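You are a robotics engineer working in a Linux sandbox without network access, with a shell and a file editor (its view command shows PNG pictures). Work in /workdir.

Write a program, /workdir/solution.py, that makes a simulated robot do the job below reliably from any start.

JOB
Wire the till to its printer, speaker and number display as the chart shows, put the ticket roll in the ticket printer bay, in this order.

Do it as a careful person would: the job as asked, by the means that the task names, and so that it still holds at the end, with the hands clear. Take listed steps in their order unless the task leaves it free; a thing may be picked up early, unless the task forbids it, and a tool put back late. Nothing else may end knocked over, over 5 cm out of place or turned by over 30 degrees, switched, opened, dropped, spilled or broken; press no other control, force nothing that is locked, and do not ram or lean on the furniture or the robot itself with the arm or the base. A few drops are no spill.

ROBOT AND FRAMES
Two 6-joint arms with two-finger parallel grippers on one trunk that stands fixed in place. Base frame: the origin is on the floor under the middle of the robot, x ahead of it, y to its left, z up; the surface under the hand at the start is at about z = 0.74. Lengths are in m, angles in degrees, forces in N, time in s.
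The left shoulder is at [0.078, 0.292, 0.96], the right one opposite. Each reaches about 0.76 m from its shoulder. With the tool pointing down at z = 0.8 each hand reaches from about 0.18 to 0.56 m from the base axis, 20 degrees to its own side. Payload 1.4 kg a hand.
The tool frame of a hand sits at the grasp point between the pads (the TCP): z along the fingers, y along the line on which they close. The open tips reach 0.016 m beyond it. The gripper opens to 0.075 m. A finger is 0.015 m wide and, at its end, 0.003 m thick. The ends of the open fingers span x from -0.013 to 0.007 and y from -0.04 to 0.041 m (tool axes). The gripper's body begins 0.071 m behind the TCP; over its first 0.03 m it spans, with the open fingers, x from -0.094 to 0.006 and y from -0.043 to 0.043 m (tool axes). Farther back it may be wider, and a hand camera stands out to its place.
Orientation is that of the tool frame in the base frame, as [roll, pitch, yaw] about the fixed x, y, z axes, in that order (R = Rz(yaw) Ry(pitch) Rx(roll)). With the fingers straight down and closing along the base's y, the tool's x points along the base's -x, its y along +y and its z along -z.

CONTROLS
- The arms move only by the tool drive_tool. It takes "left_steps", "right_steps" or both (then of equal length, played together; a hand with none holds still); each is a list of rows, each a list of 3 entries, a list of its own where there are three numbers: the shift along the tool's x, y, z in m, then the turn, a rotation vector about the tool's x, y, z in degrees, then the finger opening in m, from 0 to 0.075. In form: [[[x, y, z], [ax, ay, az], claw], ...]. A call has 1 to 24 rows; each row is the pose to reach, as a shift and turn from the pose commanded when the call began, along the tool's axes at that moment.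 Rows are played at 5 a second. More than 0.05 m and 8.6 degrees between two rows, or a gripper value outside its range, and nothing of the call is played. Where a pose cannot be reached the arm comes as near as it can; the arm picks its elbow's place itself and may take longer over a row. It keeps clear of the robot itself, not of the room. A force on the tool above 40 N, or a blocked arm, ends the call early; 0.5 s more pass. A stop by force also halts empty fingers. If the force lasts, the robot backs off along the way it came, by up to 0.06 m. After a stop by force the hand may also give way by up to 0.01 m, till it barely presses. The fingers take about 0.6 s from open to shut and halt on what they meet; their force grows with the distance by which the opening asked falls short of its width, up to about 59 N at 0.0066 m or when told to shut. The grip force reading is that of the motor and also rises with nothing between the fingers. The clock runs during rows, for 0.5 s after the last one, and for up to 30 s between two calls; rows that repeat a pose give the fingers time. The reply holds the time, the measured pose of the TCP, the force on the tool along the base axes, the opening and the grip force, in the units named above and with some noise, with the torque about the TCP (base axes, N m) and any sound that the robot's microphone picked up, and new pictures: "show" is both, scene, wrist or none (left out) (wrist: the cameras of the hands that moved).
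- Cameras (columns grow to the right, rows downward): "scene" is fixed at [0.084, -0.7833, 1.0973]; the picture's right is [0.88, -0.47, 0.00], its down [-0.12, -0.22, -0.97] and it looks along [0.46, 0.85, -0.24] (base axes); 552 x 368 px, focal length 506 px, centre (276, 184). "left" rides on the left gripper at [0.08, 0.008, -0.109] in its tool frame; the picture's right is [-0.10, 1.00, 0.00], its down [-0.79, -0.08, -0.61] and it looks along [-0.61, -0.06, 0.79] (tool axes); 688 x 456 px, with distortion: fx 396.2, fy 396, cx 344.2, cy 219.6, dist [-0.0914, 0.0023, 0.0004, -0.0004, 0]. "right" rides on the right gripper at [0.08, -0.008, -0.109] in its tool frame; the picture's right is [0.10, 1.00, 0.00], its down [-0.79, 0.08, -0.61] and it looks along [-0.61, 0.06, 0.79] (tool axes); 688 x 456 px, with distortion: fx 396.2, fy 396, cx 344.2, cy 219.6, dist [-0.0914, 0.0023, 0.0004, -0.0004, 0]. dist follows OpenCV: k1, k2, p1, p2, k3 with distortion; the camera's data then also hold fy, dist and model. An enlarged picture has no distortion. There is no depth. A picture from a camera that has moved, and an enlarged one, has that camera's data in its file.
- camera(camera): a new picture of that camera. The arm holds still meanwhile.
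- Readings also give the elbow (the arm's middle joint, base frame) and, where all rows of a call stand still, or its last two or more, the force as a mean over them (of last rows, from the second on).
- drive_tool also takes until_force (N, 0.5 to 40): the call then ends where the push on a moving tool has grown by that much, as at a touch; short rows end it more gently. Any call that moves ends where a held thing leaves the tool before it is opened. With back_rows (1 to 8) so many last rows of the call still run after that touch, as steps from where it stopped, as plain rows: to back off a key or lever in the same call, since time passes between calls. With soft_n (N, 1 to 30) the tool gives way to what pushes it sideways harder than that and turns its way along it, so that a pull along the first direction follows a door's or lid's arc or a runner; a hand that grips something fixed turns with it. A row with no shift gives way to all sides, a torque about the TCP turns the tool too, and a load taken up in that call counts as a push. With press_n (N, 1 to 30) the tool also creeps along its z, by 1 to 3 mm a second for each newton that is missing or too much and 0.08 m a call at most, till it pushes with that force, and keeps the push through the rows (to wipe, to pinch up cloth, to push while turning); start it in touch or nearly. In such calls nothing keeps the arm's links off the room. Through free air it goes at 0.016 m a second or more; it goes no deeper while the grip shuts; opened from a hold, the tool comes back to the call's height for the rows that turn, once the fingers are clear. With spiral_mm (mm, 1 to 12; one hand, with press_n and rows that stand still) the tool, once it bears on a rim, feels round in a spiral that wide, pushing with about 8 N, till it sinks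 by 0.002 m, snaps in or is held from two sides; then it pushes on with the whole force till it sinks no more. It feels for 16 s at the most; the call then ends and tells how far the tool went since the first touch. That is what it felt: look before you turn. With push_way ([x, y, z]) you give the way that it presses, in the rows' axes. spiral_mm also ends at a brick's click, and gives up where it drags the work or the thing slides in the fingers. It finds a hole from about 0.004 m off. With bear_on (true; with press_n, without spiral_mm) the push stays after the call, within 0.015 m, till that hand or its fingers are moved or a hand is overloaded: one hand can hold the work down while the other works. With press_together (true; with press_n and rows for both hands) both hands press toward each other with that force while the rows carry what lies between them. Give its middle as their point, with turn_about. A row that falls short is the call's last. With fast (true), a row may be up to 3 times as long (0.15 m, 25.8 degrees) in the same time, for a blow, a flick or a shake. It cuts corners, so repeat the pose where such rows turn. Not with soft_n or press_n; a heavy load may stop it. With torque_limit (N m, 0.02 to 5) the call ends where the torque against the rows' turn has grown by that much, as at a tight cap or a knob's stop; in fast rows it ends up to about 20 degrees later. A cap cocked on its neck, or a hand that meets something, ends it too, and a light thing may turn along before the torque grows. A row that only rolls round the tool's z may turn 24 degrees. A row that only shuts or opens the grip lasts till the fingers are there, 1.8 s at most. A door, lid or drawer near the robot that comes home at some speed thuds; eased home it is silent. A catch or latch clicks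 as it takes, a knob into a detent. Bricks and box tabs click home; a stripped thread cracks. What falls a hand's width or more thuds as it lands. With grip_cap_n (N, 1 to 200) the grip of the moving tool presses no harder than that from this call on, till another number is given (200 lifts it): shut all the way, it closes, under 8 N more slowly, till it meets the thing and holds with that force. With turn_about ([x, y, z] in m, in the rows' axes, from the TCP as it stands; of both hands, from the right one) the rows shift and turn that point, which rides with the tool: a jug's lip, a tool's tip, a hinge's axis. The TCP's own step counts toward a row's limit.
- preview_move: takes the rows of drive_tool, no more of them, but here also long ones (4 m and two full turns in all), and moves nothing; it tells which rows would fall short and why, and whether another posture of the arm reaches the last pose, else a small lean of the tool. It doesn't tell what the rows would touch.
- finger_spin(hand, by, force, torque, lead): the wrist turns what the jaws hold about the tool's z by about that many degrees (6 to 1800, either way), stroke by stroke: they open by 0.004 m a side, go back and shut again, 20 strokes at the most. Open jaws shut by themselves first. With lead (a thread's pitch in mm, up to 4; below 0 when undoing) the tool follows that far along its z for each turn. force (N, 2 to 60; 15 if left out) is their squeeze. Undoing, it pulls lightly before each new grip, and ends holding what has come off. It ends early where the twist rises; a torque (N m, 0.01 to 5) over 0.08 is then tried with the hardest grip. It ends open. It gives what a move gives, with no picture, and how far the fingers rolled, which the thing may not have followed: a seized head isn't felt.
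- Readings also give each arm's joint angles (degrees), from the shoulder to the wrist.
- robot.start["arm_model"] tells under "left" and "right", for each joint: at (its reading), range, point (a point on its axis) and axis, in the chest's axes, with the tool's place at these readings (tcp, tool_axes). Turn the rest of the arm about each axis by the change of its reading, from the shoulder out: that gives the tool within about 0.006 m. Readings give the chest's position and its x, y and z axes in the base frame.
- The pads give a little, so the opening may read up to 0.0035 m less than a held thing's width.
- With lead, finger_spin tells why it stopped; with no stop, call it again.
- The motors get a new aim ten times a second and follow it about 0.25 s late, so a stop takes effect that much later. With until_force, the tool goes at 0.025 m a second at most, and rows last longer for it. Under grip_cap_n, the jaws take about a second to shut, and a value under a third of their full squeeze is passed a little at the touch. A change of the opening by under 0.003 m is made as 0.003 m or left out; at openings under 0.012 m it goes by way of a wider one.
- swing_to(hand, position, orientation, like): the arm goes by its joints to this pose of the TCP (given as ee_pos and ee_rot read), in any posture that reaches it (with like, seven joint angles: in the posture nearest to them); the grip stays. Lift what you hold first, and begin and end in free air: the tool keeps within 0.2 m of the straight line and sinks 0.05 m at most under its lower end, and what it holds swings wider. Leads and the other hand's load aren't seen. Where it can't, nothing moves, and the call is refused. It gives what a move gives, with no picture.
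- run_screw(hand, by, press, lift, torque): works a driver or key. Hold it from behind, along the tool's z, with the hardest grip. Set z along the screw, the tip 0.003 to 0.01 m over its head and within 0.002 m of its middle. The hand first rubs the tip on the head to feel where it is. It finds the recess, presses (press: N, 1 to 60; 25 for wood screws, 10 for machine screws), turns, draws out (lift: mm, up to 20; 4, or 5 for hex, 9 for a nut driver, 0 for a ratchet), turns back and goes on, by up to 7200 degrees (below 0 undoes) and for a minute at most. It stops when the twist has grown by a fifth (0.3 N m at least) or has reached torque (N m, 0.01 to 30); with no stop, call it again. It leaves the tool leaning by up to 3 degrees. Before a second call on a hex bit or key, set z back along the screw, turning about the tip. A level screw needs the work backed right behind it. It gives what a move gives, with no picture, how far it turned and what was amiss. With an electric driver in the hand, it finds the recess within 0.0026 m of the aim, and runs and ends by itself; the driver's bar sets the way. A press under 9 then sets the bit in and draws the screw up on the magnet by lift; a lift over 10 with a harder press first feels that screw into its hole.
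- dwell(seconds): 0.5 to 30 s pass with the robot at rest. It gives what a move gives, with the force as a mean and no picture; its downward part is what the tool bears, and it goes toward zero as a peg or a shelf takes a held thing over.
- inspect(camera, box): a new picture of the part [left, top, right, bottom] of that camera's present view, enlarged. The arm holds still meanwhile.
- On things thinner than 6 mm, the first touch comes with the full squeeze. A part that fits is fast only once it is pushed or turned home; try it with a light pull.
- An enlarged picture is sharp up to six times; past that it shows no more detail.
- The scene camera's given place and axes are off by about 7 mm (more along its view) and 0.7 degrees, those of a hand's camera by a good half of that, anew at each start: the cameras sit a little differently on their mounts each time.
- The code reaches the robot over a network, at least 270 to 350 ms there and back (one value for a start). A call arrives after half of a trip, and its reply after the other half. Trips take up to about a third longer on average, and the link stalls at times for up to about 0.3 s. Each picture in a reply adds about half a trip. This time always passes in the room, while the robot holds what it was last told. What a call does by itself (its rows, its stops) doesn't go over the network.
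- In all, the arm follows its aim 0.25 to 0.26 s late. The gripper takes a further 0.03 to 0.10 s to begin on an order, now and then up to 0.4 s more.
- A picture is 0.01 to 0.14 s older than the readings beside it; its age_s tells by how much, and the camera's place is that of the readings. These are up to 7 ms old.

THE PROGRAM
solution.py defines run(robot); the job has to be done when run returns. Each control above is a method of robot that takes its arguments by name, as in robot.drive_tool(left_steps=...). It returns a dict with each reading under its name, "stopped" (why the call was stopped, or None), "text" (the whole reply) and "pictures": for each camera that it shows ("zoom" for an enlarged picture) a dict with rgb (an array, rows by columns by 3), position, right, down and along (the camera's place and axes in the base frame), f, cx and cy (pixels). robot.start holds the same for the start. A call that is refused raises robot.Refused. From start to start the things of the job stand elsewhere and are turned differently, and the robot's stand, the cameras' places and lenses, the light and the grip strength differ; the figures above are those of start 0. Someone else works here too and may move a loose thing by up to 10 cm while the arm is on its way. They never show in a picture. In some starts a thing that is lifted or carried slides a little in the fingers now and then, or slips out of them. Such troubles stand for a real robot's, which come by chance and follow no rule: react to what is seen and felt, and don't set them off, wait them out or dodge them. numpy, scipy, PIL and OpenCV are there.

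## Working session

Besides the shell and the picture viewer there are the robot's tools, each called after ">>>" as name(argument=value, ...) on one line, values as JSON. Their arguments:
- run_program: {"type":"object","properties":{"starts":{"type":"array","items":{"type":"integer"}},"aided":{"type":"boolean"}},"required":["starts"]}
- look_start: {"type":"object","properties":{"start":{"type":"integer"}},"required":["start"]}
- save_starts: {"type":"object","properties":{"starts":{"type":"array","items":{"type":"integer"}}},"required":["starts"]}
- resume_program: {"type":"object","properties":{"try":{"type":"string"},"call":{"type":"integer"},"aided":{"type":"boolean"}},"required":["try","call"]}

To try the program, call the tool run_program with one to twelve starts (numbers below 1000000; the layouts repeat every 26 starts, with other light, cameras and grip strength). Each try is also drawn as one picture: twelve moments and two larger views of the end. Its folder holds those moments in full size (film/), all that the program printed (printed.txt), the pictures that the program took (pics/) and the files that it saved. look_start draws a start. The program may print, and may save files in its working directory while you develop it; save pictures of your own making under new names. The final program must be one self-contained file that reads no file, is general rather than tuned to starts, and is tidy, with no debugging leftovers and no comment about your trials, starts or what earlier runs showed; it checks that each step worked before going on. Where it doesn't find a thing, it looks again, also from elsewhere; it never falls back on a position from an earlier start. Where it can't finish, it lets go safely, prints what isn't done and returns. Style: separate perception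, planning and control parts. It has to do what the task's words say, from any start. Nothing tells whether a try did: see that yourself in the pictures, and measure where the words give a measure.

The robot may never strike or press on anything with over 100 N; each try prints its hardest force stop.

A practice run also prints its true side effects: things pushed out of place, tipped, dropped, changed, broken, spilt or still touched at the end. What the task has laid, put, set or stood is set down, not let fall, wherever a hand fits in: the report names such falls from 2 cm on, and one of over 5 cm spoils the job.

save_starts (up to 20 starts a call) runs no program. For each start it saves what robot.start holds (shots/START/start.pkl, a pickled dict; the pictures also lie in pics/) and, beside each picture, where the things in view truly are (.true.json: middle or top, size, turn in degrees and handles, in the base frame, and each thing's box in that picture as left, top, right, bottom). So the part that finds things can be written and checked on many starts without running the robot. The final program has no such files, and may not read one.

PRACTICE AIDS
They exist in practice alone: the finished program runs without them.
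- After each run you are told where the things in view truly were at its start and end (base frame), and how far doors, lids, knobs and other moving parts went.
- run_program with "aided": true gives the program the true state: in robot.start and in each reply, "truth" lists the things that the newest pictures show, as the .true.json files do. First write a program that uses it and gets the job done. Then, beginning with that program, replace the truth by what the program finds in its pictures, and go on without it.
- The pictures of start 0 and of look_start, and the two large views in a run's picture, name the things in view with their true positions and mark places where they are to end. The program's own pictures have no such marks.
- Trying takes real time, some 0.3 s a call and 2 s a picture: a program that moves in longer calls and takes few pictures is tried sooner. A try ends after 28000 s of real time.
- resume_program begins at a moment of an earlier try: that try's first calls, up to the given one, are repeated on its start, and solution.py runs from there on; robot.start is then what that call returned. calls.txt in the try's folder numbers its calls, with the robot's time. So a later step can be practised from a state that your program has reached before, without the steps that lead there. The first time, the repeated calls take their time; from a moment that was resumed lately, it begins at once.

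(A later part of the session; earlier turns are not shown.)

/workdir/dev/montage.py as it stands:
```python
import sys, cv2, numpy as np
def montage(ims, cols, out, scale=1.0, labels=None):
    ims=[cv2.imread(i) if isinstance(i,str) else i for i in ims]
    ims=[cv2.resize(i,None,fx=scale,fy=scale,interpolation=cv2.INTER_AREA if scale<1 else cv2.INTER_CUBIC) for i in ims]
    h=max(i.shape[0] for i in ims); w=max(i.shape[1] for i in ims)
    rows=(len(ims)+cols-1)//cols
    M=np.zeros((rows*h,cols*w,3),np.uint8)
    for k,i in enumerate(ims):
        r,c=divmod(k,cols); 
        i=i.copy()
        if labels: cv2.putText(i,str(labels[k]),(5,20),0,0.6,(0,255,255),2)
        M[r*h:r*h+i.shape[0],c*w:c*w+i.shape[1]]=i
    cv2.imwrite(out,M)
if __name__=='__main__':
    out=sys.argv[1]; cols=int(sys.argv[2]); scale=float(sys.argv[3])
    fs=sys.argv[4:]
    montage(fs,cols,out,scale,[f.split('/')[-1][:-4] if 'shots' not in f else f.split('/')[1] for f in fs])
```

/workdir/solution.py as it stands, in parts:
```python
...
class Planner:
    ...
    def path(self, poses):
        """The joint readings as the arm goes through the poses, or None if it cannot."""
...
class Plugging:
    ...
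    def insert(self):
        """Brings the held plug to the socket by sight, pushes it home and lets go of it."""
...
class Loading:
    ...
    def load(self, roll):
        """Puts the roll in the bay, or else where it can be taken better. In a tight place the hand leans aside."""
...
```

>>> run_program(starts=[1074,1075,1076,1077,1078,1079,1080,1081,1082,1083,1084,1085])

```text
start 1074: the program ran to its end; ended at 518 s after 382 calls; force stops 0; side effects: none; picture: runs/052_start1074/film.png
truly, at the start (base frame, m): blue lead middle [0.34, 0.32, 0.743]; blue plug middle [0.442, 0.244, 0.746], turned -85.0 degrees; blue plug middle [0.427, 0.413, 0.746], turned -85.0 degrees; green lead middle [0.38, -0.064, 0.743]; green plug middle [0.444, 0.014, 0.746], turned -80.0 degrees; green plug middle [0.468, -0.114, 0.746], turned -80.0 degrees; red lead middle [0.299, -0.069, 0.742]; red plug middle [0.404, 0.118, 0.746], turned -83.0 degrees; red plug middle [0.449, -0.224, 0.746], turned -83.0 degrees; ticket roll middle [0.445, 0.479, 0.773], turned 158.0 degrees; ticket printer bay top [0.584, 0.36, 0.82], turned -90.0 degrees; roll holder middle [0.445, 0.48, 0.745], turned 158.0 degrees
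truly, at the end (base frame, m): blue lead middle [0.418, 0.278, 0.767]; blue plug middle [0.497, 0.189, 0.785], turned -89.0 degrees; blue plug middle [0.523, 0.36, 0.785], turned -90.0 degrees; green lead middle [0.436, -0.07, 0.777]; green plug middle [0.501, -0.001, 0.785], turned -89.0 degrees; green plug middle [0.524, -0.13, 0.785], turned -89.0 degrees; red lead middle [0.383, -0.098, 0.757]; red plug middle [0.497, 0.079, 0.785], turned -89.0 degrees; red plug middle [0.522, -0.265, 0.785], turned -90.0 degrees; ticket roll middle [0.583, 0.36, 0.849], turned 90.0 degrees; ticket printer bay top [0.584, 0.36, 0.82], turned -90.0 degrees; roll holder middle [0.446, 0.479, 0.745], turned 158.0 degrees
Plugged the blue lead into the till.
Plugged the blue lead into the printer.
Plugged the green lead into the speaker.
Plugged the green lead into the till.
Plugged the red lead into the display.
Plugged the red lead into the till.
The job is done.

start 1075: the program ran to its end; ended at 494 s after 350 calls; force stops 0; side effects: none; picture: runs/052_start1075/film.png
truly, at the start (base frame, m): blue lead middle [0.356, 0.072, 0.743]; blue plug middle [0.471, 0.017, 0.746], turned -74.0 degrees; blue plug middle [0.424, 0.18, 0.746], turned -74.0 degrees; green lead middle [0.363, -0.203, 0.743]; green plug middle [0.43, -0.128, 0.746], turned -82.0 degrees; green plug middle [0.449, -0.257, 0.746], turned -82.0 degrees; red lead middle [0.299, -0.21, 0.742]; red plug middle [0.411, -0.026, 0.746], turned -85.0 degrees; red plug middle [0.443, -0.369, 0.746], turned -85.0 degrees; ticket roll middle [0.449, 0.293, 0.773], turned 7.0 degrees; ticket printer bay top [0.584, 0.21, 0.82], turned -90.0 degrees; roll holder middle [0.449, 0.293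, 0.745], turned 7.0 degrees; cream till middle [0.684, -0.037, 0.808], turned -87.0 degrees
truly, at the end (base frame, m): blue lead middle [0.423, 0.129, 0.766]; blue plug middle [0.508, 0.045, 0.785], turned -87.0 degrees; blue plug middle [0.524, 0.21, 0.785], turned -90.0 degrees; green lead middle [0.444, -0.215, 0.777]; green plug middle [0.517, -0.144, 0.785], turned -87.0 degrees; green plug middle [0.524, -0.28, 0.785], turned -90.0 degrees; red lead middle [0.391, -0.245, 0.757]; red plug middle [0.511, -0.064, 0.785], turned -87.0 degrees; red plug middle [0.522, -0.415, 0.785], turned -90.0 degrees; ticket roll middle [0.585, 0.211, 0.849], turned 90.0 degrees; ticket printer bay top [0.584, 0.21, 0.82], turned -90.0 degrees; roll holder middle [0.449, 0.293, 0.745], turned 7.0 degrees
Plugged the blue lead into the printer.
Plugged the blue lead into the till.
Plugged the green lead into the speaker.
Plugged the green lead into the till.
Plugged the red lead into the display.
Plugged the red lead into the till.
The job is done.

start 1076: the program ran to its end; ended at 511 s after 372 calls; force stops 0; side effects: none; picture: runs/052_start1076/film.png
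truly, at the start (base frame, m): blue lead middle [0.311, 0.118, 0.743]; blue plug middle [0.377, 0.008, 0.746], turned -107.0 degrees; blue plug middle [0.427, 0.171, 0.746], turned -107.0 degrees; green lead middle [0.221, -0.184, 0.744]; green plug middle [0.244, -0.082, 0.746], turned -50.0 degrees; green plug middle [0.318, -0.189, 0.746], turned -50.0 degrees; red lead middle [0.244, -0.246, 0.742]; red plug middle [0.393, -0.092, 0.746], turned -98.0 degrees; red plug middle [0.347, -0.434, 0.746], turned -98.0 degrees; ticket roll middle [0.31, 0.407, 0.773], turned 13.0 degrees; ticket printer bay top [0.534, 0.16, 0.82], turned -90.0 degrees; roll holder middle [0.31, 0.406, 0.745], turned 13.0 degrees; cream till middle [0.64, -0.076, 0.808], turned -84.0 degrees
truly, at the end (base frame, m): blue lead middle [0.374, 0.077, 0.767]; blue plug middle [0.46, -0.004, 0.785], turned -84.0 degrees; blue plug middle [0.474, 0.16, 0.785], turned -90.0 degrees; green lead middle [0.4, -0.263, 0.777]; green plug middle [0.479, -0.193, 0.785], turned -84.0 degrees; green plug middle [0.474, -0.33, 0.785], turned -90.0 degrees; red lead middle [0.345, -0.295, 0.757]; red plug middle [0.469, -0.113, 0.785], turned -84.0 degrees; red plug middle [0.472, -0.465, 0.785], turned -90.0 degrees; ticket roll middle [0.534, 0.161, 0.849], turned -90.0 degrees; ticket printer bay top [0.534, 0.16, 0.82], turned -90.0 degrees; roll holder middle [0.311, 0.406, 0.745], turned 13.0 degrees
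Plugged the blue lead into the printer.
Plugged the blue lead into the till.
Plugged the green lead into the speaker.
Plugged the green lead into the till.
Plugged the red lead into the display.
Plugged the red lead into the till.
The job is done.

start 1077: the program ran to its end; ended at 556 s after 393 calls; force stops 0; side effects: none; picture: runs/052_start1077/film.png
truly, at the start (base frame, m): blue lead middle [0.341, 0.206, 0.743]; blue plug middle [0.453, 0.144, 0.746], turned -77.0 degrees; blue plug middle [0.415, 0.31, 0.746], turned -77.0 degrees; green lead middle [0.343, -0.042, 0.743]; green plug middle [0.4, 0.042, 0.746], turned -74.0 degrees; green plug middle [0.436, -0.083, 0.746], turned -74.0 degrees; red lead middle [0.291, -0.051, 0.743]; red plug middle [0.386, 0.144, 0.747], turned -78.0 degrees; red plug middle [0.448, -0.198, 0.746], turned -80.0 degrees; ticket roll middle [0.554, 0.474, 0.773], turned -10.0 degrees; ticket printer bay top [0.584, 0.36, 0.82], turned -90.0 degrees; roll holder middle [0.554, 0.474, 0.745], turned -10.0 degrees
truly, at the end (base frame, m): blue lead middle [0.422, 0.279, 0.76]; blue plug middle [0.5, 0.194, 0.784], turned -88.0 degrees; blue plug middle [0.524, 0.36, 0.785], turned -90.0 degrees; green lead middle [0.439, -0.066, 0.777]; green plug middle [0.507, 0.004, 0.785], turned -88.0 degrees; green plug middle [0.524, -0.13, 0.785], turned -90.0 degrees; red lead middle [0.387, -0.096, 0.757]; red plug middle [0.502, 0.084, 0.785], turned -88.0 degrees; red plug middle [0.522, -0.265, 0.785], turned -90.0 degrees; ticket roll middle [0.584, 0.359, 0.849], turned -90.0 degrees; ticket printer bay top [0.584, 0.36, 0.82], turned -90.0 degrees; roll holder middle [0.552, 0.474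, 0.745], turned -10.0 degrees
Plugged the blue lead into the printer.
Plugged the blue lead into the till.
Plugged the green lead into the speaker.
Plugged the green lead into the till.
Plugged the red lead into the display.
Trying again, as the red plug has slid in the fingers.
Plugged the red lead into the till.
The job is done.

start 1078: the program ran to its end; ended at 528 s after 367 calls; force stops 0; side effects: none; picture: runs/052_start1078/film.png
truly, at the start (base frame, m): blue lead middle [0.378, 0.068, 0.743]; blue plug middle [0.469, -0.023, 0.746], turned -93.0 degrees; blue plug middle [0.478, 0.147, 0.746], turned -93.0 degrees; green lead middle [0.319, -0.267, 0.743]; green plug middle [0.401, -0.207, 0.746], turned -94.0 degrees; green plug middle [0.392, -0.337, 0.746], turned -94.0 degrees; red lead middle [0.251, -0.271, 0.739]; red plug middle [0.358, -0.084, 0.746], turned -83.0 degrees; red plug middle [0.399, -0.427, 0.746], turned -83.0 degrees; ticket roll middle [0.411, 0.349, 0.773], turned -29.0 degrees; ticket printer bay top [0.584, 0.11, 0.82], turned -90.0 degrees; roll holder middle [0.411, 0.349, 0.745], turned -29.0 degrees
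truly, at the end (base frame, m): blue lead middle [0.447, 0.018, 0.767]; blue plug middle [0.554, -0.066, 0.785], turned -92.0 degrees; blue plug middle [0.523, 0.11, 0.785], turned -90.0 degrees; green lead middle [0.459, -0.313, 0.777]; green plug middle [0.548, -0.256, 0.785], turned -92.0 degrees; green plug middle [0.524, -0.38, 0.785], turned -90.0 degrees; red lead middle [0.409, -0.343, 0.757]; red plug middle [0.548, -0.176, 0.785], turned -92.0 degrees; red plug middle [0.522, -0.515, 0.785], turned -90.0 degrees; ticket roll middle [0.589, 0.11, 0.849], turned -90.0 degrees; ticket printer bay top [0.584, 0.11, 0.82], turned -90.0 degrees; roll holder middle [0.41, 0.349, 0.745], turned -28.0 degrees
Plugged the blue lead into the till.
Plugged the blue lead into the printer.
Plugged the green lead into the speaker.
Plugged the green lead into the till.
Plugged the red lead into the display.
Plugged the red lead into the till.
The job is done.

start 1079: the program ran to its end; ended at 547 s after 393 calls; force stops 0; side effects: none; picture: runs/052_start1079/film.png
truly, at the start (base frame, m): blue lead middle [0.299, 0.053, 0.743]; blue plug middle [0.366, -0.056, 0.746], turned -107.0 degrees; blue plug middle [0.415, 0.107, 0.746], turned -107.0 degrees; green lead middle [0.332, -0.249, 0.743]; green plug middle [0.416, -0.192, 0.746], turned -96.0 degrees; green plug middle [0.403, -0.321, 0.746], turned -96.0 degrees; red lead middle [0.292, -0.321, 0.742]; red plug middle [0.412, -0.143, 0.746], turned -87.0 degrees; red plug middle [0.43, -0.487, 0.746], turned -87.0 degrees; ticket roll middle [0.276, 0.21, 0.773], turned -27.0 degrees; ticket printer bay top [0.534, 0.16, 0.82], turned -90.0 degrees; roll holder middle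 [0.276, 0.209, 0.745], turned -27.0 degrees; cream till middle [0.628, -0.097, 0.808], turned -87.0 degrees
truly, at the end (base frame, m): blue lead middle [0.371, 0.074, 0.767]; green lead middle [0.39, -0.272, 0.777]; green plug middle [0.461, -0.206, 0.785], turned -87.0 degrees; green plug middle [0.474, -0.33, 0.785], turned -90.0 degrees; red lead middle [0.336, -0.299, 0.757]; red plug middle [0.455, -0.126, 0.785], turned -87.0 degrees; red plug middle [0.472, -0.465, 0.785], turned -90.0 degrees; ticket roll middle [0.534, 0.162, 0.849], turned -91.0 degrees; ticket printer bay top [0.534, 0.16, 0.82], turned -90.0 degrees; roll holder middle [0.275, 0.209, 0.745], turned -27.0 degrees
Plugged the blue lead into the printer.
Plugged the blue lead into the till.
Plugged the green lead into the till.
Plugged the green lead into the speaker.
Plugged the red lead into the till.
Plugged the red lead into the display.
The job is done.

start 1080: the program ran to its end; ended at 499 s after 345 calls; force stops 0; side effects: none; picture: runs/052_start1080/film.png
truly, at the start (base frame, m): blue lead middle [0.287, 0.283, 0.743]; blue plug middle [0.371, 0.186, 0.746], turned -97.0 degrees; blue plug middle [0.392, 0.355, 0.746], turned -97.0 degrees; green lead middle [0.298, -0.127, 0.743]; green plug middle [0.323, -0.029, 0.746], turned -54.0 degrees; green plug middle [0.399, -0.135, 0.746], turned -54.0 degrees; red lead middle [0.228, -0.098, 0.742]; red plug middle [0.373, 0.061, 0.746], turned -96.0 degrees; red plug middle [0.339, -0.283, 0.746], turned -96.0 degrees; ticket roll middle [0.468, 0.429, 0.773], turned 59.0 degrees; ticket printer bay top [0.534, 0.31, 0.82], turned -90.0 degrees; roll holder middle [0.469, 0.428, 0.745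], turned 59.0 degrees; cream till middle [0.642, 0.065, 0.808], turned -87.0 degrees
truly, at the end (base frame, m): blue lead middle [0.376, 0.227, 0.767]; blue plug middle [0.464, 0.146, 0.785], turned -87.0 degrees; blue plug middle [0.474, 0.31, 0.785], turned -90.0 degrees; green lead middle [0.398, -0.113, 0.777]; green plug middle [0.475, -0.044, 0.785], turned -87.0 degrees; green plug middle [0.474, -0.18, 0.785], turned -90.0 degrees; red lead middle [0.345, -0.144, 0.757]; red plug middle [0.469, 0.036, 0.785], turned -87.0 degrees; red plug middle [0.472, -0.315, 0.785], turned -90.0 degrees; ticket roll middle [0.535, 0.31, 0.849], turned 90.0 degrees; ticket printer bay top [0.534, 0.31, 0.82], turned -90.0 degrees; roll holder middle [0.469, 0.428, 0.745], turned 59.0 degrees
Plugged the blue lead into the till.
Plugged the blue lead into the printer.
Plugged the green lead into the speaker.
Plugged the green lead into the till.
Plugged the red lead into the display.
Plugged the red lead into the till.
The job is done.

start 1081: the program ran to its end; ended at 580 s after 416 calls; force stops 0; side effects: none; picture: runs/052_start1081/film.png
truly, at the start (base frame, m): blue lead middle [0.273, 0.316, 0.743]; blue plug middle [0.327, 0.2, 0.746], turned -114.0 degrees; blue plug middle [0.395, 0.356, 0.746], turned -114.0 degrees; green lead middle [0.347, 0.084, 0.743]; green plug middle [0.409, 0.165, 0.746], turned -77.0 degrees; green plug middle [0.438, 0.038, 0.746], turned -77.0 degrees; red lead middle [0.286, -0.071, 0.743]; red plug middle [0.398, 0.113, 0.746], turned -84.0 degrees; red plug middle [0.43, -0.231, 0.746], turned -85.0 degrees; ticket roll middle [0.379, 0.65, 0.773], turned -125.0 degrees; ticket printer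 bay top [0.534, 0.41, 0.82], turned -90.0 degrees; roll holder middle [0.379, 0.65, 0.745], turned -125.0 degrees
truly, at the end (base frame, m): blue lead middle [0.403, 0.325, 0.765]; blue plug middle [0.517, 0.246, 0.785], turned -98.0 degrees; blue plug middle [0.473, 0.41, 0.785], turned -90.0 degrees; green lead middle [0.408, -0.001, 0.777]; red lead middle [0.364, -0.03, 0.756]; red plug middle [0.5, 0.138, 0.785], turned -98.0 degrees; red plug middle [0.472, -0.215, 0.785], turned -90.0 degrees; ticket roll middle [0.535, 0.41, 0.849], turned -90.0 degrees; ticket printer bay top [0.534, 0.41, 0.82], turned -90.0 degrees
Plugged the blue lead into the printer.
Plugged the blue lead into the till.
Plugged the green lead into the speaker.
Plugged the green lead into the till.
Plugged the red lead into the till.
Plugged the red lead into the display.
The job is done.

start 1082: the program ran to its end; ended at 540 s after 371 calls; force stops 0; side effects: none; picture: runs/052_start1082/film.png
truly, at the start (base frame, m): blue lead middle [0.301, -0.029, 0.743]; blue plug middle [0.425, -0.056, 0.746], turned -60.0 degrees; blue plug middle [0.342, 0.092, 0.746], turned -61.0 degrees; green lead middle [0.266, -0.305, 0.743]; green plug middle [0.286, -0.206, 0.746], turned -51.0 degrees; green plug middle [0.368, -0.307, 0.746], turned -51.0 degrees; red lead middle [0.247, -0.235, 0.743]; red plug middle [0.417, -0.104, 0.747], turned -108.0 degrees; red plug middle [0.322, -0.437, 0.746], turned -106.0 degrees; ticket roll middle [0.437, 0.333, 0.773], turned 90.0 degrees; ticket printer bay top [0.534, 0.16, 0.82], turned -90.0 degrees; roll holder middle [0.437, 0.333, 0.745], turned 90.0 degrees; cream till middle [0.655, -0.111,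 0.808], turned -93.0 degrees
truly, at the end (base frame, m): blue lead middle [0.388, 0.073, 0.767]; blue plug middle [0.488, -0.012, 0.785], turned -93.0 degrees; green lead middle [0.399, -0.264, 0.777]; green plug middle [0.478, -0.201, 0.785], turned -93.0 degrees; green plug middle [0.474, -0.33, 0.785], turned -90.0 degrees; red lead middle [0.35, -0.292, 0.757]; red plug middle [0.48, -0.121, 0.785], turned -93.0 degrees; red plug middle [0.472, -0.465, 0.785], turned -90.0 degrees; ticket roll middle [0.536, 0.161, 0.849], turned 90.0 degrees; ticket printer bay top [0.534, 0.16, 0.82], turned -90.0 degrees; roll holder middle [0.437, 0.333, 0.745], turned 90.0 degrees
Plugged the blue lead into the printer.
Plugged the blue lead into the till.
Plugged the green lead into the speaker.
Plugged the green lead into the till.
Plugged the red lead into the display.
Plugged the red lead into the till.
The job is done.

start 1083: the program ran to its end; ended at 521 s after 364 calls; force stops 0; side effects: none; picture: runs/052_start1083/film.png
truly, at the start (base frame, m): blue lead middle [0.329, 0.113, 0.743]; blue plug middle [0.402, 0.008, 0.746], turned -103.0 degrees; blue plug middle [0.441, 0.174, 0.746], turned -103.0 degrees; green lead middle [0.338, -0.308, 0.743]; green plug middle [0.423, -0.253, 0.746], turned -97.0 degrees; green plug middle [0.406, -0.382, 0.746], turned -97.0 degrees; red lead middle [0.232, -0.304, 0.742]; red plug middle [0.302, -0.101, 0.746], turned -72.0 degrees; red plug middle [0.407, -0.43, 0.746], turned -72.0 degrees; ticket roll middle [0.398, 0.278, 0.773], turned -106.0 degrees; ticket printer bay top [0.534, 0.16, 0.82], turned -90.0 degrees; roll holder middle [0.397, 0.278, 0.745], turned -106.0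 degrees; cream till middle [0.655, -0.123, 0.808], turned -97.0 degrees
truly, at the end (base frame, m): blue lead middle [0.391, 0.074, 0.767]; blue plug middle [0.495, -0.012, 0.785], turned -97.0 degrees; blue plug middle [0.473, 0.16, 0.785], turned -90.0 degrees; green lead middle [0.397, -0.263, 0.777]; green plug middle [0.473, -0.201, 0.785], turned -97.0 degrees; green plug middle [0.474, -0.33, 0.785], turned -90.0 degrees; red lead middle [0.351, -0.289, 0.757]; red plug middle [0.48, -0.121, 0.785], turned -97.0 degrees; red plug middle [0.472, -0.465, 0.785], turned -90.0 degrees; ticket roll middle [0.534, 0.16, 0.849], turned -90.0 degrees; ticket printer bay top [0.534, 0.16, 0.82], turned -90.0 degrees; roll holder middle [0.397, 0.278, 0.745], turned -106.0 degrees
Plugged the blue lead into the till.
Plugged the blue lead into the printer.
Plugged the green lead into the till.
Plugged the green lead into the speaker.
Plugged the red lead into the display.
Plugged the red lead into the till.
The job is done.

start 1084: the program ran to its end; ended at 475 s after 345 calls; force stops 0; side effects: none; picture: runs/052_start1084/film.png
truly, at the start (base frame, m): blue lead middle [0.324, 0.074, 0.743]; blue plug middle [0.418, -0.013, 0.746], turned -91.0 degrees; blue plug middle [0.422, 0.157, 0.746], turned -91.0 degrees; green lead middle [0.297, -0.176, 0.743]; green plug middle [0.366, -0.102, 0.746], turned -82.0 degrees; green plug middle [0.383, -0.231, 0.746], turned -82.0 degrees; red lead middle [0.304, -0.236, 0.742]; red plug middle [0.42, -0.055, 0.746], turned -86.0 degrees; red plug middle [0.444, -0.399, 0.746], turned -86.0 degrees; ticket roll middle [0.533, 0.474, 0.773], turned 26.0 degrees; ticket printer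 bay top [0.584, 0.21, 0.82], turned -90.0 degrees
truly, at the end (base frame, m): blue lead middle [0.426, 0.129, 0.766]; blue plug middle [0.516, 0.045, 0.785], turned -90.0 degrees; blue plug middle [0.524, 0.21, 0.785], turned -90.0 degrees; green lead middle [0.444, -0.214, 0.777]; green plug middle [0.517, -0.145, 0.785], turned -90.0 degrees; green plug middle [0.524, -0.28, 0.785], turned -90.0 degrees; red lead middle [0.393, -0.243, 0.757]; red plug middle [0.514, -0.065, 0.785], turned -90.0 degrees; red plug middle [0.522, -0.415, 0.785], turned -90.0 degrees; ticket roll middle [0.585, 0.21, 0.849], turned 90.0 degrees; ticket printer bay top [0.584, 0.21, 0.82], turned -90.0 degrees; roll holder middle [0.533, 0.473, 0.745], turned 26.0 degrees
Plugged the blue lead into the printer.
Plugged the blue lead into the till.
Plugged the green lead into the speaker.
Plugged the green lead into the till.
Plugged the red lead into the display.
Plugged the red lead into the till.
The job is done.

start 1085: the program ran to its end; ended at 495 s after 348 calls; force stops 0; side effects: none; picture: runs/052_start1085/film.png
truly, at the start (base frame, m): blue lead middle [0.36, 0.221, 0.743]; blue plug middle [0.397, 0.099, 0.746], turned -122.0 degrees; blue plug middle [0.486, 0.243, 0.746], turned -122.0 degrees; green lead middle [0.314, -0.049, 0.743]; green plug middle [0.396, 0.01, 0.746], turned -94.0 degrees; green plug middle [0.386, -0.12, 0.746], turned -94.0 degrees; red lead middle [0.256, -0.131, 0.74]; red plug middle [0.378, 0.046, 0.746], turned -88.0 degrees; red plug middle [0.391, -0.299, 0.746], turned -88.0 degrees; ticket roll middle [0.38, 0.4, 0.773], turned 80.0 degrees; ticket printer bay top [0.584, 0.31, 0.82], turned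 -90.0 degrees; roll holder middle [0.381, 0.4, 0.745], turned 80.0 degrees
truly, at the end (base frame, m): blue lead middle [0.425, 0.22, 0.768]; blue plug middle [0.51, 0.13, 0.785], turned -87.0 degrees; blue plug middle [0.523, 0.31, 0.785], turned -90.0 degrees; green lead middle [0.444, -0.122, 0.777]; green plug middle [0.52, -0.06, 0.785], turned -87.0 degrees; green plug middle [0.524, -0.18, 0.785], turned -90.0 degrees; red lead middle [0.389, -0.153, 0.757]; red plug middle [0.514, 0.02, 0.785], turned -87.0 degrees; red plug middle [0.522, -0.315, 0.785], turned -90.0 degrees; ticket roll middle [0.586, 0.309, 0.849], turned 90.0 degrees; ticket printer bay top [0.584, 0.31, 0.82], turned -90.0 degrees; roll holder middle [0.381, 0.4, 0.745], turned 80.0 degrees
Plugged the blue lead into the printer.
Plugged the blue lead into the till.
Plugged the green lead into the speaker.
Plugged the green lead into the till.
Plugged the red lead into the display.
Plugged the red lead into the till.
The job is done.
```

>>> run_program(starts=[1086,1087,1088,1089,1090,1091,1092])

```text
start 1086: the program ran to its end; ended at 600 s after 415 calls; force stops 0; side effects: none; picture: runs/053_start1086/film.png
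truly, at the start (base frame, m): blue lead middle [0.277, 0.095, 0.743]; blue plug middle [0.402, 0.038, 0.746], turned -68.0 degrees; blue plug middle [0.339, 0.196, 0.746], turned -68.0 degrees; green lead middle [0.243, -0.035, 0.744]; green plug middle [0.327, 0.021, 0.746], turned -96.0 degrees; green plug middle [0.313, -0.108, 0.746], turned -96.0 degrees; red lead middle [0.293, -0.226, 0.742]; red plug middle [0.41, -0.045, 0.746], turned -86.0 degrees; red plug middle [0.433, -0.39, 0.746], turned -86.0 degrees; ticket roll middle [0.534, 0.416, 0.773], turned 134.0 degrees; ticket printer bay top [0.534, 0.26, 0.82], turned -90.0 degrees; roll holder middle [0.534, 0.416, 0.745], turned 134.0 degrees
truly, at the end (base frame, m): blue lead middle [0.403, 0.188, 0.766]; blue plug middle [0.518, 0.097, 0.785], turned -98.0 degrees; blue plug middle [0.473, 0.26, 0.785], turned -90.0 degrees; green lead middle [0.408, -0.154, 0.777]; green plug middle [0.491, -0.091, 0.785], turned -98.0 degrees; green plug middle [0.474, -0.23, 0.785], turned -90.0 degrees; red lead middle [0.365, -0.178, 0.757]; red plug middle [0.5, -0.011, 0.785], turned -98.0 degrees; red plug middle [0.472, -0.365, 0.785], turned -90.0 degrees; ticket roll middle [0.535, 0.261, 0.849], turned 90.0 degrees; ticket printer bay top [0.534, 0.26, 0.82], turned -90.0 degrees; roll holder middle [0.534, 0.417, 0.745], turned 134.0 degrees
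Plugged the blue lead into the printer.
Plugged the blue lead into the till.
Plugged the green lead into the speaker.
Plugged the green lead into the till.
Plugged the red lead into the till.
Plugged the red lead into the display.
The job is done.

start 1087: the program ran to its end; ended at 463 s after 344 calls; force stops 0; side effects: none; picture: runs/053_start1087/film.png
truly, at the start (base frame, m): blue lead middle [0.279, 0.023, 0.743]; blue plug middle [0.395, -0.032, 0.746], turned -74.0 degrees; blue plug middle [0.348, 0.131, 0.746], turned -74.0 degrees; green lead middle [0.291, -0.22, 0.743]; green plug middle [0.362, -0.146, 0.746], turned -81.0 degrees; green plug middle [0.372, -0.268, 0.746], turned -75.0 degrees; red lead middle [0.285, -0.239, 0.742]; red plug middle [0.433, -0.08, 0.746], turned -87.0 degrees; red plug middle [0.4, -0.422, 0.746], turned -98.0 degrees; ticket roll middle [0.501, 0.326, 0.773], turned 2.0 degrees; ticket printer bay top [0.534, 0.16, 0.82], turned -90.0 degrees; roll holder middle [0.501, 0.325, 0.745], turned 2.0 degrees; cream till middle [0.651, -0.106, 0.808], turned -93.0 degrees
truly, at the end (base frame, m): blue lead middle [0.385, 0.076, 0.766]; blue plug middle [0.483, -0.008, 0.785], turned -93.0 degrees; blue plug middle [0.474, 0.16, 0.785], turned -90.0 degrees; green lead middle [0.398, -0.262, 0.777]; green plug middle [0.475, -0.198, 0.785], turned -92.0 degrees; green plug middle [0.474, -0.33, 0.785], turned -90.0 degrees; red lead middle [0.35, -0.29, 0.757]; red plug middle [0.476, -0.118, 0.785], turned -93.0 degrees; red plug middle [0.472, -0.465, 0.785], turned -90.0 degrees; ticket roll middle [0.535, 0.16, 0.849], turned 90.0 degrees; ticket printer bay top [0.534,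 0.16, 0.82], turned -90.0 degrees; roll holder middle [0.5, 0.325, 0.745], turned 2.0 degrees
Plugged the blue lead into the printer.
Plugged the blue lead into the till.
Plugged the green lead into the speaker.
Plugged the green lead into the till.
Plugged the red lead into the display.
Plugged the red lead into the till.
The job is done.

start 1088: the program ran to its end; ended at 248 s after 206 calls; force stops 0; side effects: none; picture: runs/053_start1088/film.png
truly, at the start (base frame, m): blue lead middle [0.449, -0.008, 0.743]; blue plug middle [0.507, -0.122, 0.746], turned -111.0 degrees; blue plug middle [0.569, 0.036, 0.746], turned -112.0 degrees; green lead middle [0.329, -0.13, 0.743]; green plug middle [0.424, -0.097, 0.746], turned -111.0 degrees; green plug middle [0.379, -0.218, 0.746], turned -110.0 degrees; red lead middle [0.303, -0.283, 0.743]; red plug middle [0.482, -0.167, 0.746], turned -117.0 degrees; red plug middle [0.384, -0.468, 0.746], turned -89.0 degrees; ticket roll middle [0.666, 0.086, 0.773], turned 0.0 degrees; ticket printer bay top [0.703, -0.052, 0.82], turned -135.0 degrees; cream till middle [0.612, -0.343, 0.808], turned -138.0 degrees
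truly, at the end (base frame, m): blue lead middle [0.544, -0.019, 0.766]; blue plug middle [0.565, -0.154, 0.785], turned -138.0 degrees; blue plug middle [0.66, -0.01, 0.785], turned -135.0 degrees; green lead middle [0.329, -0.13, 0.743]; green plug middle [0.424, -0.097, 0.746], turned -111.0 degrees; green plug middle [0.379, -0.218, 0.746], turned -110.0 degrees; red lead middle [0.303, -0.283, 0.743]; red plug middle [0.482, -0.167, 0.746], turned -117.0 degrees; red plug middle [0.384, -0.468, 0.746], turned -89.0 degrees; ticket roll middle [0.666, 0.086, 0.773], turned 0.0 degrees; ticket printer bay top [0.703, -0.052, 0.82], turned -135.0 degrees; cream till middle [0.612, -0.343, 0.808], turned -138.0 degrees
Plugged the blue lead into the till.
Plugged the blue lead into the printer.
Trying again, as the right hand cannot reach the socket of the speaker.
Trying again, as the right hand cannot reach the socket of the speaker.
Trying again, as the right hand cannot reach the socket of the speaker.
Trying again, as the right hand cannot reach the socket of the speaker.
Not done: wiring the till to the speaker, wiring the till to the display, putting the roll in the bay.

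start 1089: the program ran to its end; ended at 550 s after 368 calls; force stops 0; side effects: none; picture: runs/053_start1089/film.png
truly, at the start (base frame, m): blue lead middle [0.364, 0.031, 0.743]; blue plug middle [0.401, -0.091, 0.746], turned -121.0 degrees; blue plug middle [0.49, 0.054, 0.746], turned -122.0 degrees; green lead middle [0.323, -0.259, 0.743]; green plug middle [0.414, -0.207, 0.746], turned -102.0 degrees; green plug middle [0.386, -0.334, 0.746], turned -102.0 degrees; red lead middle [0.284, -0.4, 0.742]; red plug middle [0.341, -0.193, 0.746], turned -69.0 degrees; red plug middle [0.467, -0.514, 0.746], turned -69.0 degrees; ticket roll middle [0.362, 0.329, 0.773], turned -65.0 degrees; ticket printer bay top [0.584, 0.11, 0.82], turned -90.0 degrees; roll holder middle [0.362, 0.328, 0.745], turned -65.0 degrees
truly, at the end (base frame, m): blue lead middle [0.437, 0.022, 0.767]; blue plug middle [0.535, -0.065, 0.785], turned -93.0 degrees; blue plug middle [0.524, 0.11, 0.785], turned -90.0 degrees; green lead middle [0.447, -0.32, 0.777]; green plug middle [0.525, -0.254, 0.785], turned -93.0 degrees; green plug middle [0.524, -0.38, 0.785], turned -90.0 degrees; red lead middle [0.399, -0.344, 0.757]; red plug middle [0.528, -0.174, 0.785], turned -93.0 degrees; red plug middle [0.522, -0.515, 0.785], turned -90.0 degrees; ticket roll middle [0.585, 0.11, 0.849], turned -90.0 degrees; ticket printer bay top [0.584, 0.11, 0.82], turned -90.0 degrees; roll holder middle [0.361, 0.329, 0.745], turned -65.0 degrees
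Plugged the blue lead into the printer.
Plugged the blue lead into the till.
Plugged the green lead into the speaker.
Plugged the green lead into the till.
Plugged the red lead into the display.
Plugged the red lead into the till.
The job is done.

start 1090: the program ran to its end; ended at 558 s after 382 calls; force stops 0; side effects: none; picture: runs/053_start1090/film.png
truly, at the start (base frame, m): blue lead middle [0.339, 0.394, 0.743]; blue plug middle [0.443, 0.32, 0.746], turned -84.0 degrees; blue plug middle [0.425, 0.489, 0.746], turned -84.0 degrees; green lead middle [0.368, 0.073, 0.743]; green plug middle [0.436, 0.148, 0.746], turned -82.0 degrees; green plug middle [0.455, 0.02, 0.746], turned -82.0 degrees; red lead middle [0.283, 0.035, 0.742]; red plug middle [0.335, 0.243, 0.746], turned -68.0 degrees; red plug middle [0.467, -0.076, 0.746], turned -67.0 degrees; ticket roll middle [0.478, 0.389, 0.773], turned 151.0 degrees; ticket printer bay top [0.584, 0.46, 0.82], turned -90.0 degrees; roll holder middle [0.478, 0.39, 0.745], turned 151.0 degrees
truly, at the end (base frame, m): blue lead middle [0.431, 0.375, 0.766]; blue plug middle [0.524, 0.29, 0.785], turned -90.0 degrees; blue plug middle [0.524, 0.46, 0.785], turned -90.0 degrees; green lead middle [0.447, 0.035, 0.777]; green plug middle [0.524, 0.1, 0.785], turned -90.0 degrees; green plug middle [0.524, -0.03, 0.785], turned -90.0 degrees; red lead middle [0.396, 0.006, 0.757]; red plug middle [0.522, 0.18, 0.785], turned -90.0 degrees; red plug middle [0.522, -0.165, 0.785], turned -90.0 degrees; ticket roll middle [0.583, 0.461, 0.849], turned 90.0 degrees; ticket printer bay top [0.584, 0.46, 0.82], turned -90.0 degrees; roll holder middle [0.479, 0.39, 0.745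], turned 151.0 degrees
Plugged the blue lead into the till.
Plugged the blue lead into the printer.
Plugged the green lead into the speaker.
Plugged the green lead into the till.
Plugged the red lead into the display.
Trying again, as the red plug is not where it was.
Plugged the red lead into the till.
The job is done.

start 1091: the program ran to its end; ended at 627 s after 426 calls; force stops 0; side effects: none; picture: runs/053_start1091/film.png
truly, at the start (base frame, m): blue lead middle [0.295, 0.197, 0.743]; blue plug middle [0.413, 0.131, 0.746], turned -74.0 degrees; blue plug middle [0.365, 0.294, 0.746], turned -74.0 degrees; green lead middle [0.217, 0.062, 0.744]; green plug middle [0.297, 0.124, 0.746], turned -92.0 degrees; green plug middle [0.293, -0.006, 0.746], turned -92.0 degrees; red lead middle [0.25, -0.148, 0.742]; red plug middle [0.336, 0.049, 0.746], turned -77.0 degrees; red plug middle [0.415, -0.287, 0.746], turned -77.0 degrees; ticket roll middle [0.475, 0.546, 0.773], turned 58.0 degrees; ticket printer bay top [0.534, 0.36, 0.82], turned -90.0 degrees; cream till middle [0.641, 0.091, 0.808], turned -96.0 degrees; roll holder middle [0.475, 0.546, 0.745], turned 58.0 degrees
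truly, at the end (base frame, m): blue lead middle [0.383, 0.293, 0.766]; blue plug middle [0.478, 0.199, 0.785], turned -96.0 degrees; blue plug middle [0.474, 0.36, 0.785], turned -90.0 degrees; green lead middle [0.392, -0.06, 0.777]; green plug middle [0.459, 0.009, 0.785], turned -96.0 degrees; green plug middle [0.474, -0.13, 0.785], turned -90.0 degrees; red lead middle [0.347, -0.084, 0.757]; red plug middle [0.465, 0.089, 0.785], turned -96.0 degrees; red plug middle [0.472, -0.265, 0.785], turned -90.0 degrees; ticket roll middle [0.535, 0.36, 0.849], turned 90.0 degrees; ticket printer bay top [0.534, 0.36, 0.82], turned -90.0 degrees; roll holder middle [0.475, 0.545, 0.745], turned 58.0 degrees
Plugged the blue lead into the printer.
Plugged the blue lead into the till.
Plugged the green lead into the speaker.
Plugged the green lead into the till.
Plugged the red lead into the till.
Plugged the red lead into the display.
The job is done.

start 1092: the program ran to its end; ended at 486 s after 346 calls; force stops 0; side effects: none; picture: runs/053_start1092/film.png
truly, at the start (base frame, m): blue lead middle [0.355, 0.242, 0.743]; blue plug middle [0.43, 0.139, 0.746], turned -102.0 degrees; blue plug middle [0.465, 0.305, 0.746], turned -102.0 degrees; green lead middle [0.318, -0.036, 0.744]; green plug middle [0.416, -0.01, 0.746], turned -115.0 degrees; green plug middle [0.361, -0.127, 0.746], turned -114.0 degrees; red lead middle [0.335, -0.114, 0.743]; red plug middle [0.448, 0.067, 0.746], turned -86.0 degrees; red plug middle [0.48, -0.275, 0.746], turned -87.0 degrees; ticket roll middle [0.442, 0.464, 0.773], turned -27.0 degrees; ticket printer bay top [0.584, 0.31, 0.82], turned -90.0 degrees; roll holder middle [0.442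, 0.464, 0.745], turned -27.0 degrees
truly, at the end (base frame, m): blue lead middle [0.422, 0.227, 0.767]; blue plug middle [0.506, 0.144, 0.785], turned -85.0 degrees; blue plug middle [0.524, 0.31, 0.785], turned -90.0 degrees; green lead middle [0.448, -0.113, 0.772]; green plug middle [0.525, -0.045, 0.785], turned -85.0 degrees; green plug middle [0.524, -0.18, 0.785], turned -90.0 degrees; red lead middle [0.411, -0.178, 0.762]; red plug middle [0.515, 0.034, 0.785], turned -85.0 degrees; red plug middle [0.522, -0.315, 0.785], turned -90.0 degrees; ticket roll middle [0.584, 0.311, 0.849], turned -90.0 degrees; ticket printer bay top [0.584, 0.31, 0.82], turned -90.0 degrees; roll holder middle [0.443, 0.463, 0.745], turned -27.0 degrees
Plugged the blue lead into the printer.
Plugged the blue lead into the till.
Plugged the green lead into the speaker.
Plugged the green lead into the till.
Plugged the red lead into the display.
Plugged the red lead into the till.
The job is done.
```

>>> run_program(starts=[1093,1094,1095,1096,1097,1098,1099])

```text
start 1093: the program ran to its end; ended at 538 s after 374 calls; force stops 0; side effects: none; picture: runs/054_start1093/film.png
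truly, at the start (base frame, m): blue lead middle [0.395, 0.258, 0.743]; blue plug middle [0.465, 0.151, 0.746], turned -105.0 degrees; blue plug middle [0.509, 0.316, 0.746], turned -105.0 degrees; green lead middle [0.353, -0.106, 0.743]; green plug middle [0.425, -0.034, 0.746], turned -85.0 degrees; green plug middle [0.437, -0.163, 0.746], turned -85.0 degrees; red lead middle [0.213, -0.141, 0.72]; red plug middle [0.344, 0.022, 0.746], turned -94.0 degrees; red plug middle [0.322, -0.321, 0.747], turned -93.0 degrees; ticket roll middle [0.495, 0.435, 0.773], turned 15.0 degrees; roll holder middle [0.495, 0.435, 0.745], turned 15.0 degrees
truly, at the end (base frame, m): blue lead middle [0.42, 0.122, 0.768]; green lead middle [0.441, -0.222, 0.777]; green plug middle [0.516, -0.157, 0.785], turned -85.0 degrees; green plug middle [0.524, -0.28, 0.785], turned -90.0 degrees; red lead middle [0.386, -0.254, 0.757]; red plug middle [0.506, -0.077, 0.785], turned -85.0 degrees; red plug middle [0.522, -0.415, 0.785], turned -90.0 degrees; ticket roll middle [0.584, 0.21, 0.849], turned -90.0 degrees; ticket printer bay top [0.584, 0.21, 0.82], turned -90.0 degrees; roll holder middle [0.494, 0.435, 0.745], turned 15.0 degrees
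Plugged the blue lead into the till.
Plugged the blue lead into the printer.
Plugged the green lead into the speaker.
Plugged the green lead into the till.
Plugged the red lead into the display.
Plugged the red lead into the till.
The job is done.

start 1094: the program ran to its end; ended at 518 s after 355 calls; force stops 0; side effects: none; picture: runs/054_start1094/film.png
truly, at the start (base frame, m): blue lead middle [0.3, 0.289, 0.743]; blue plug middle [0.378, 0.188, 0.746], turned -100.0 degrees; blue plug middle [0.409, 0.355, 0.746], turned -101.0 degrees; green lead middle [0.334, -0.162, 0.743]; green plug middle [0.372, -0.068, 0.746], turned -62.0 degrees; green plug middle [0.433, -0.183, 0.746], turned -62.0 degrees; red lead middle [0.28, -0.154, 0.742]; red plug middle [0.399, 0.025, 0.746], turned -87.0 degrees; red plug middle [0.417, -0.32, 0.746], turned -87.0 degrees; ticket roll middle [0.448, 0.442, 0.773], turned 132.0 degrees; ticket printer bay top [0.534, 0.31, 0.82], turned -90.0 degrees; roll holder middle [0.449, 0.442, 0.745], turned 132.0 degrees
truly, at the end (base frame, m): blue lead middle [0.383, 0.23, 0.766]; blue plug middle [0.48, 0.146, 0.785], turned -96.0 degrees; blue plug middle [0.473, 0.31, 0.785], turned -90.0 degrees; green lead middle [0.392, -0.111, 0.778]; green plug middle [0.46, -0.043, 0.785], turned -96.0 degrees; green plug middle [0.474, -0.18, 0.785], turned -90.0 degrees; red lead middle [0.347, -0.134, 0.757]; red plug middle [0.467, 0.037, 0.785], turned -96.0 degrees; red plug middle [0.472, -0.315, 0.785], turned -90.0 degrees; ticket roll middle [0.535, 0.308, 0.849], turned 90.0 degrees; ticket printer bay top [0.534, 0.31, 0.82], turned -90.0 degrees; roll holder middle [0.449,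 0.442, 0.745], turned 132.0 degrees
Plugged the blue lead into the till.
Plugged the blue lead into the printer.
Plugged the green lead into the speaker.
Plugged the green lead into the till.
Plugged the red lead into the till.
Plugged the red lead into the display.
The job is done.

start 1095: the program ran to its end; ended at 507 s after 361 calls; force stops 0; side effects: none; picture: runs/054_start1095/film.png
truly, at the start (base frame, m): blue lead middle [0.308, -0.029, 0.743]; blue plug middle [0.394, -0.124, 0.746], turned -96.0 degrees; blue plug middle [0.412, 0.045, 0.746], turned -96.0 degrees; green lead middle [0.314, -0.271, 0.743]; green plug middle [0.351, -0.176, 0.746], turned -61.0 degrees; green plug middle [0.412, -0.293, 0.746], turned -62.0 degrees; red lead middle [0.265, -0.351, 0.742]; red plug middle [0.423, -0.205, 0.746], turned -97.0 degrees; red plug middle [0.36, -0.543, 0.746], turned -100.0 degrees; ticket roll middle [0.332, 0.216, 0.773], turned -68.0 degrees; ticket printer bay top [0.534, 0.06, 0.82], turned -90.0 degrees; roll holder middle [0.331, 0.216, 0.745], turned -68.0 degrees; cream till middle [0.647, -0.198, 0.808], turned -92.0 degrees
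truly, at the end (base frame, m): blue lead middle [0.382, -0.021, 0.766]; blue plug middle [0.478, -0.102, 0.785], turned -92.0 degrees; blue plug middle [0.474, 0.06, 0.785], turned -90.0 degrees; green lead middle [0.397, -0.36, 0.777]; green plug middle [0.472, -0.292, 0.785], turned -92.0 degrees; green plug middle [0.474, -0.43, 0.785], turned -90.0 degrees; red lead middle [0.349, -0.385, 0.757]; red plug middle [0.472, -0.212, 0.785], turned -92.0 degrees; red plug middle [0.472, -0.565, 0.785], turned -90.0 degrees; ticket roll middle [0.534, 0.061, 0.849], turned -90.0 degrees; ticket printer bay top [0.534, 0.06, 0.82], turned -90.0 degrees; roll holder middle [0.331, 0.217, 0.745], turned -68.0 degrees; cream till middle [0.647, -0.198, 0.808], turned -92.0 degrees
Plugged the blue lead into the printer.
Plugged the blue lead into the till.
Plugged the green lead into the speaker.
Plugged the green lead into the till.
Plugged the red lead into the till.
Plugged the red lead into the display.
The job is done.

start 1096: the program ran to its end; ended at 508 s after 359 calls; force stops 0; side effects: none; picture: runs/054_start1096/film.png
truly, at the start (base frame, m): blue lead middle [0.331, 0.229, 0.743]; blue plug middle [0.417, 0.134, 0.746], turned -96.0 degrees; blue plug middle [0.436, 0.303, 0.746], turned -96.0 degrees; green lead middle [0.338, -0.155, 0.743]; green plug middle [0.399, -0.074, 0.746], turned -77.0 degrees; green plug middle [0.428, -0.201, 0.746], turned -77.0 degrees; red lead middle [0.294, -0.169, 0.742]; red plug middle [0.43, -0.002, 0.746], turned -93.0 degrees; red plug middle [0.415, -0.347, 0.746], turned -93.0 degrees; ticket roll middle [0.441, 0.448, 0.773], turned -103.0 degrees; ticket printer bay top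 [0.534, 0.26, 0.82], turned -90.0 degrees; roll holder middle [0.441, 0.448, 0.745], turned -103.0 degrees
truly, at the end (base frame, m): blue lead middle [0.397, 0.17, 0.767]; blue plug middle [0.504, 0.085, 0.785], turned -94.0 degrees; blue plug middle [0.473, 0.26, 0.785], turned -90.0 degrees; green lead middle [0.405, -0.163, 0.777]; green plug middle [0.49, -0.105, 0.785], turned -94.0 degrees; green plug middle [0.474, -0.23, 0.785], turned -90.0 degrees; red lead middle [0.357, -0.19, 0.757]; red plug middle [0.494, -0.025, 0.785], turned -95.0 degrees; red plug middle [0.472, -0.365, 0.785], turned -90.0 degrees; ticket roll middle [0.535, 0.261, 0.849], turned -90.0 degrees; ticket printer bay top [0.534, 0.26, 0.82], turned -90.0 degrees; roll holder middle [0.441, 0.448, 0.745], turned -103.0 degrees
Plugged the blue lead into the till.
Plugged the blue lead into the printer.
Plugged the green lead into the speaker.
Plugged the green lead into the till.
Plugged the red lead into the display.
Plugged the red lead into the till.
The job is done.

start 1097: the program ran to its end; ended at 571 s after 380 calls; force stops 0; side effects: none; picture: runs/054_start1097/film.png
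truly, at the start (base frame, m): blue lead middle [0.363, 0.193, 0.743]; blue plug middle [0.484, 0.153, 0.746], turned -66.0 degrees; blue plug middle [0.416, 0.309, 0.746], turned -66.0 degrees; green lead middle [0.363, 0.006, 0.743]; green plug middle [0.458, 0.041, 0.746], turned -110.0 degrees; green plug middle [0.415, -0.081, 0.746], turned -110.0 degrees; red lead middle [0.229, -0.079, 0.731]; red plug middle [0.341, 0.103, 0.746], turned -86.0 degrees; red plug middle [0.366, -0.241, 0.746], turned -86.0 degrees; ticket roll middle [0.437, 0.485, 0.773], turned 52.0 degrees; ticket printer bay top [0.584, 0.36, 0.82], turned -90.0 degrees; roll holder middle [0.437, 0.485, 0.745], turned 52.0 degrees; cream till middle [0.706, 0.115, 0.808], turned -85.0 degrees
truly, at the end (base frame, m): blue lead middle [0.433, 0.27, 0.767]; blue plug middle [0.526, 0.188, 0.785], turned -85.0 degrees; blue plug middle [0.523, 0.36, 0.785], turned -90.0 degrees; green lead middle [0.457, -0.065, 0.777]; green plug middle [0.544, -0.001, 0.785], turned -85.0 degrees; green plug middle [0.524, -0.13, 0.785], turned -90.0 degrees; red lead middle [0.401, -0.098, 0.757]; red plug middle [0.534, 0.078, 0.785], turned -85.0 degrees; red plug middle [0.522, -0.265, 0.785], turned -90.0 degrees; ticket roll middle [0.584, 0.36, 0.849], turned 90.0 degrees; ticket printer bay top [0.584, 0.36, 0.82], turned -90.0 degrees; roll holder middle [0.437, 0.484, 0.745], turned 52.0 degrees
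Plugged the blue lead into the printer.
Plugged the blue lead into the till.
Plugged the green lead into the speaker.
Plugged the green lead into the till.
Plugged the red lead into the display.
Trying again, as the red plug is not where it was.
Plugged the red lead into the till.
The job is done.

start 1098: the program ran to its end; ended at 506 s after 345 calls; force stops 0; side effects: none; picture: runs/054_start1098/film.png
truly, at the start (base frame, m): blue lead middle [0.358, 0.087, 0.743]; blue plug middle [0.419, -0.025, 0.746], turned -110.0 degrees; blue plug middle [0.476, 0.135, 0.746], turned -110.0 degrees; green lead middle [0.336, -0.154, 0.743]; green plug middle [0.436, -0.137, 0.746], turned -121.0 degrees; green plug middle [0.369, -0.249, 0.746], turned -121.0 degrees; red lead middle [0.302, -0.231, 0.742]; red plug middle [0.452, -0.078, 0.746], turned -98.0 degrees; red plug middle [0.406, -0.42, 0.746], turned -98.0 degrees; ticket roll middle [0.489, 0.343, 0.773], turned 85.0 degrees; ticket printer bay top [0.584, 0.21, 0.82], turned -90.0 degrees; roll holder middle [0.49, 0.343, 0.745], turned 85.0 degrees; cream till middle [0.674, -0.049, 0.808], turned -88.0 degrees
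truly, at the end (base frame, m): blue lead middle [0.419, 0.125, 0.767]; blue plug middle [0.499, 0.035, 0.785], turned -88.0 degrees; blue plug middle [0.524, 0.21, 0.785], turned -90.0 degrees; green lead middle [0.437, -0.221, 0.777]; green plug middle [0.505, -0.155, 0.785], turned -88.0 degrees; green plug middle [0.524, -0.28, 0.785], turned -90.0 degrees; red lead middle [0.384, -0.247, 0.757]; red plug middle [0.501, -0.075, 0.785], turned -88.0 degrees; red plug middle [0.522, -0.415, 0.785], turned -90.0 degrees; ticket roll middle [0.585, 0.21, 0.849], turned 90.0 degrees; ticket printer bay top [0.584, 0.21, 0.82], turned -90.0 degrees; roll holder middle [0.49, 0.343, 0.745], turned 85.0 degrees
Plugged the blue lead into the printer.
Plugged the blue lead into the till.
Plugged the green lead into the speaker.
Plugged the green lead into the till.
Plugged the red lead into the till.
Plugged the red lead into the display.
The job is done.

start 1099: the program ran to its end; ended at 527 s after 354 calls; force stops 0; side effects: none; picture: runs/054_start1099/film.png
truly, at the start (base frame, m): blue lead middle [0.285, 0.135, 0.743]; blue plug middle [0.355, 0.028, 0.746], turned -105.0 degrees; blue plug middle [0.399, 0.192, 0.746], turned -105.0 degrees; green lead middle [0.275, -0.25, 0.743]; green plug middle [0.325, -0.162, 0.746], turned -70.0 degrees; green plug middle [0.37, -0.284, 0.746], turned -70.0 degrees; red lead middle [0.281, -0.271, 0.742]; red plug middle [0.418, -0.106, 0.746], turned -93.0 degrees; red plug middle [0.4, -0.45, 0.746], turned -93.0 degrees; ticket roll middle [0.501, 0.416, 0.773], turned 102.0 degrees; ticket printer bay top [0.534, 0.16, 0.82], turned -90.0 degrees; cream till middle [0.643,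 -0.121, 0.808], turned -97.0 degrees; roll holder middle [0.502, 0.416, 0.745], turned 102.0 degrees
truly, at the end (base frame, m): blue lead middle [0.385, 0.077, 0.767]; blue plug middle [0.483, -0.011, 0.785], turned -97.0 degrees; blue plug middle [0.473, 0.16, 0.785], turned -90.0 degrees; green lead middle [0.391, -0.263, 0.777]; green plug middle [0.46, -0.199, 0.785], turned -97.0 degrees; green plug middle [0.474, -0.33, 0.785], turned -90.0 degrees; red lead middle [0.345, -0.29, 0.757]; red plug middle [0.467, -0.12, 0.785], turned -97.0 degrees; red plug middle [0.472, -0.465, 0.785], turned -90.0 degrees; ticket roll middle [0.534, 0.16, 0.849], turned 90.0 degrees; ticket printer bay top [0.534, 0.16, 0.82], turned -90.0 degrees; roll holder middle [0.502, 0.417, 0.745], turned 102.0 degrees
Plugged the blue lead into the till.
Plugged the blue lead into the printer.
Plugged the green lead into the speaker.
Plugged the green lead into the till.
Plugged the red lead into the display.
Plugged the red lead into the till.
The job is done.
```

```bash
cd /workdir; python - <<'E'
import sys,glob,json,numpy as np
sys.path.insert(0,'dev')
from montage import montage
want={'052_start1079':(-0.016,0.16),'052_start1081':(0.058,-0.08),'052_start1082':(-0.012,0.16),'054_start1093':(0.032,0.21)}
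fs=[];ls=[]
for r,ys in want.items():
    js=[f for f in sorted(glob.glob(f'runs/{r}/pics/*.json')) if 'zoom' not in f and 'scene' not in f and 'true' not in f][-9:]
    for y in ys:
        c=[f for f in js if abs(json.load(open(f))['position'][2]-0.936)<0.02]
        f=min(c,key=lambda f:abs(json.load(open(f))['position'][1]-y))
        fs.append(f[:-4]+'png');ls.append(r[-4:]+' '+f.split('/')[-1][:-5])
montage(fs,4,'dev/m0.png',0.62,ls)
E
cmp solution.py keep/final_052.py && echo same
```

```text
same
```

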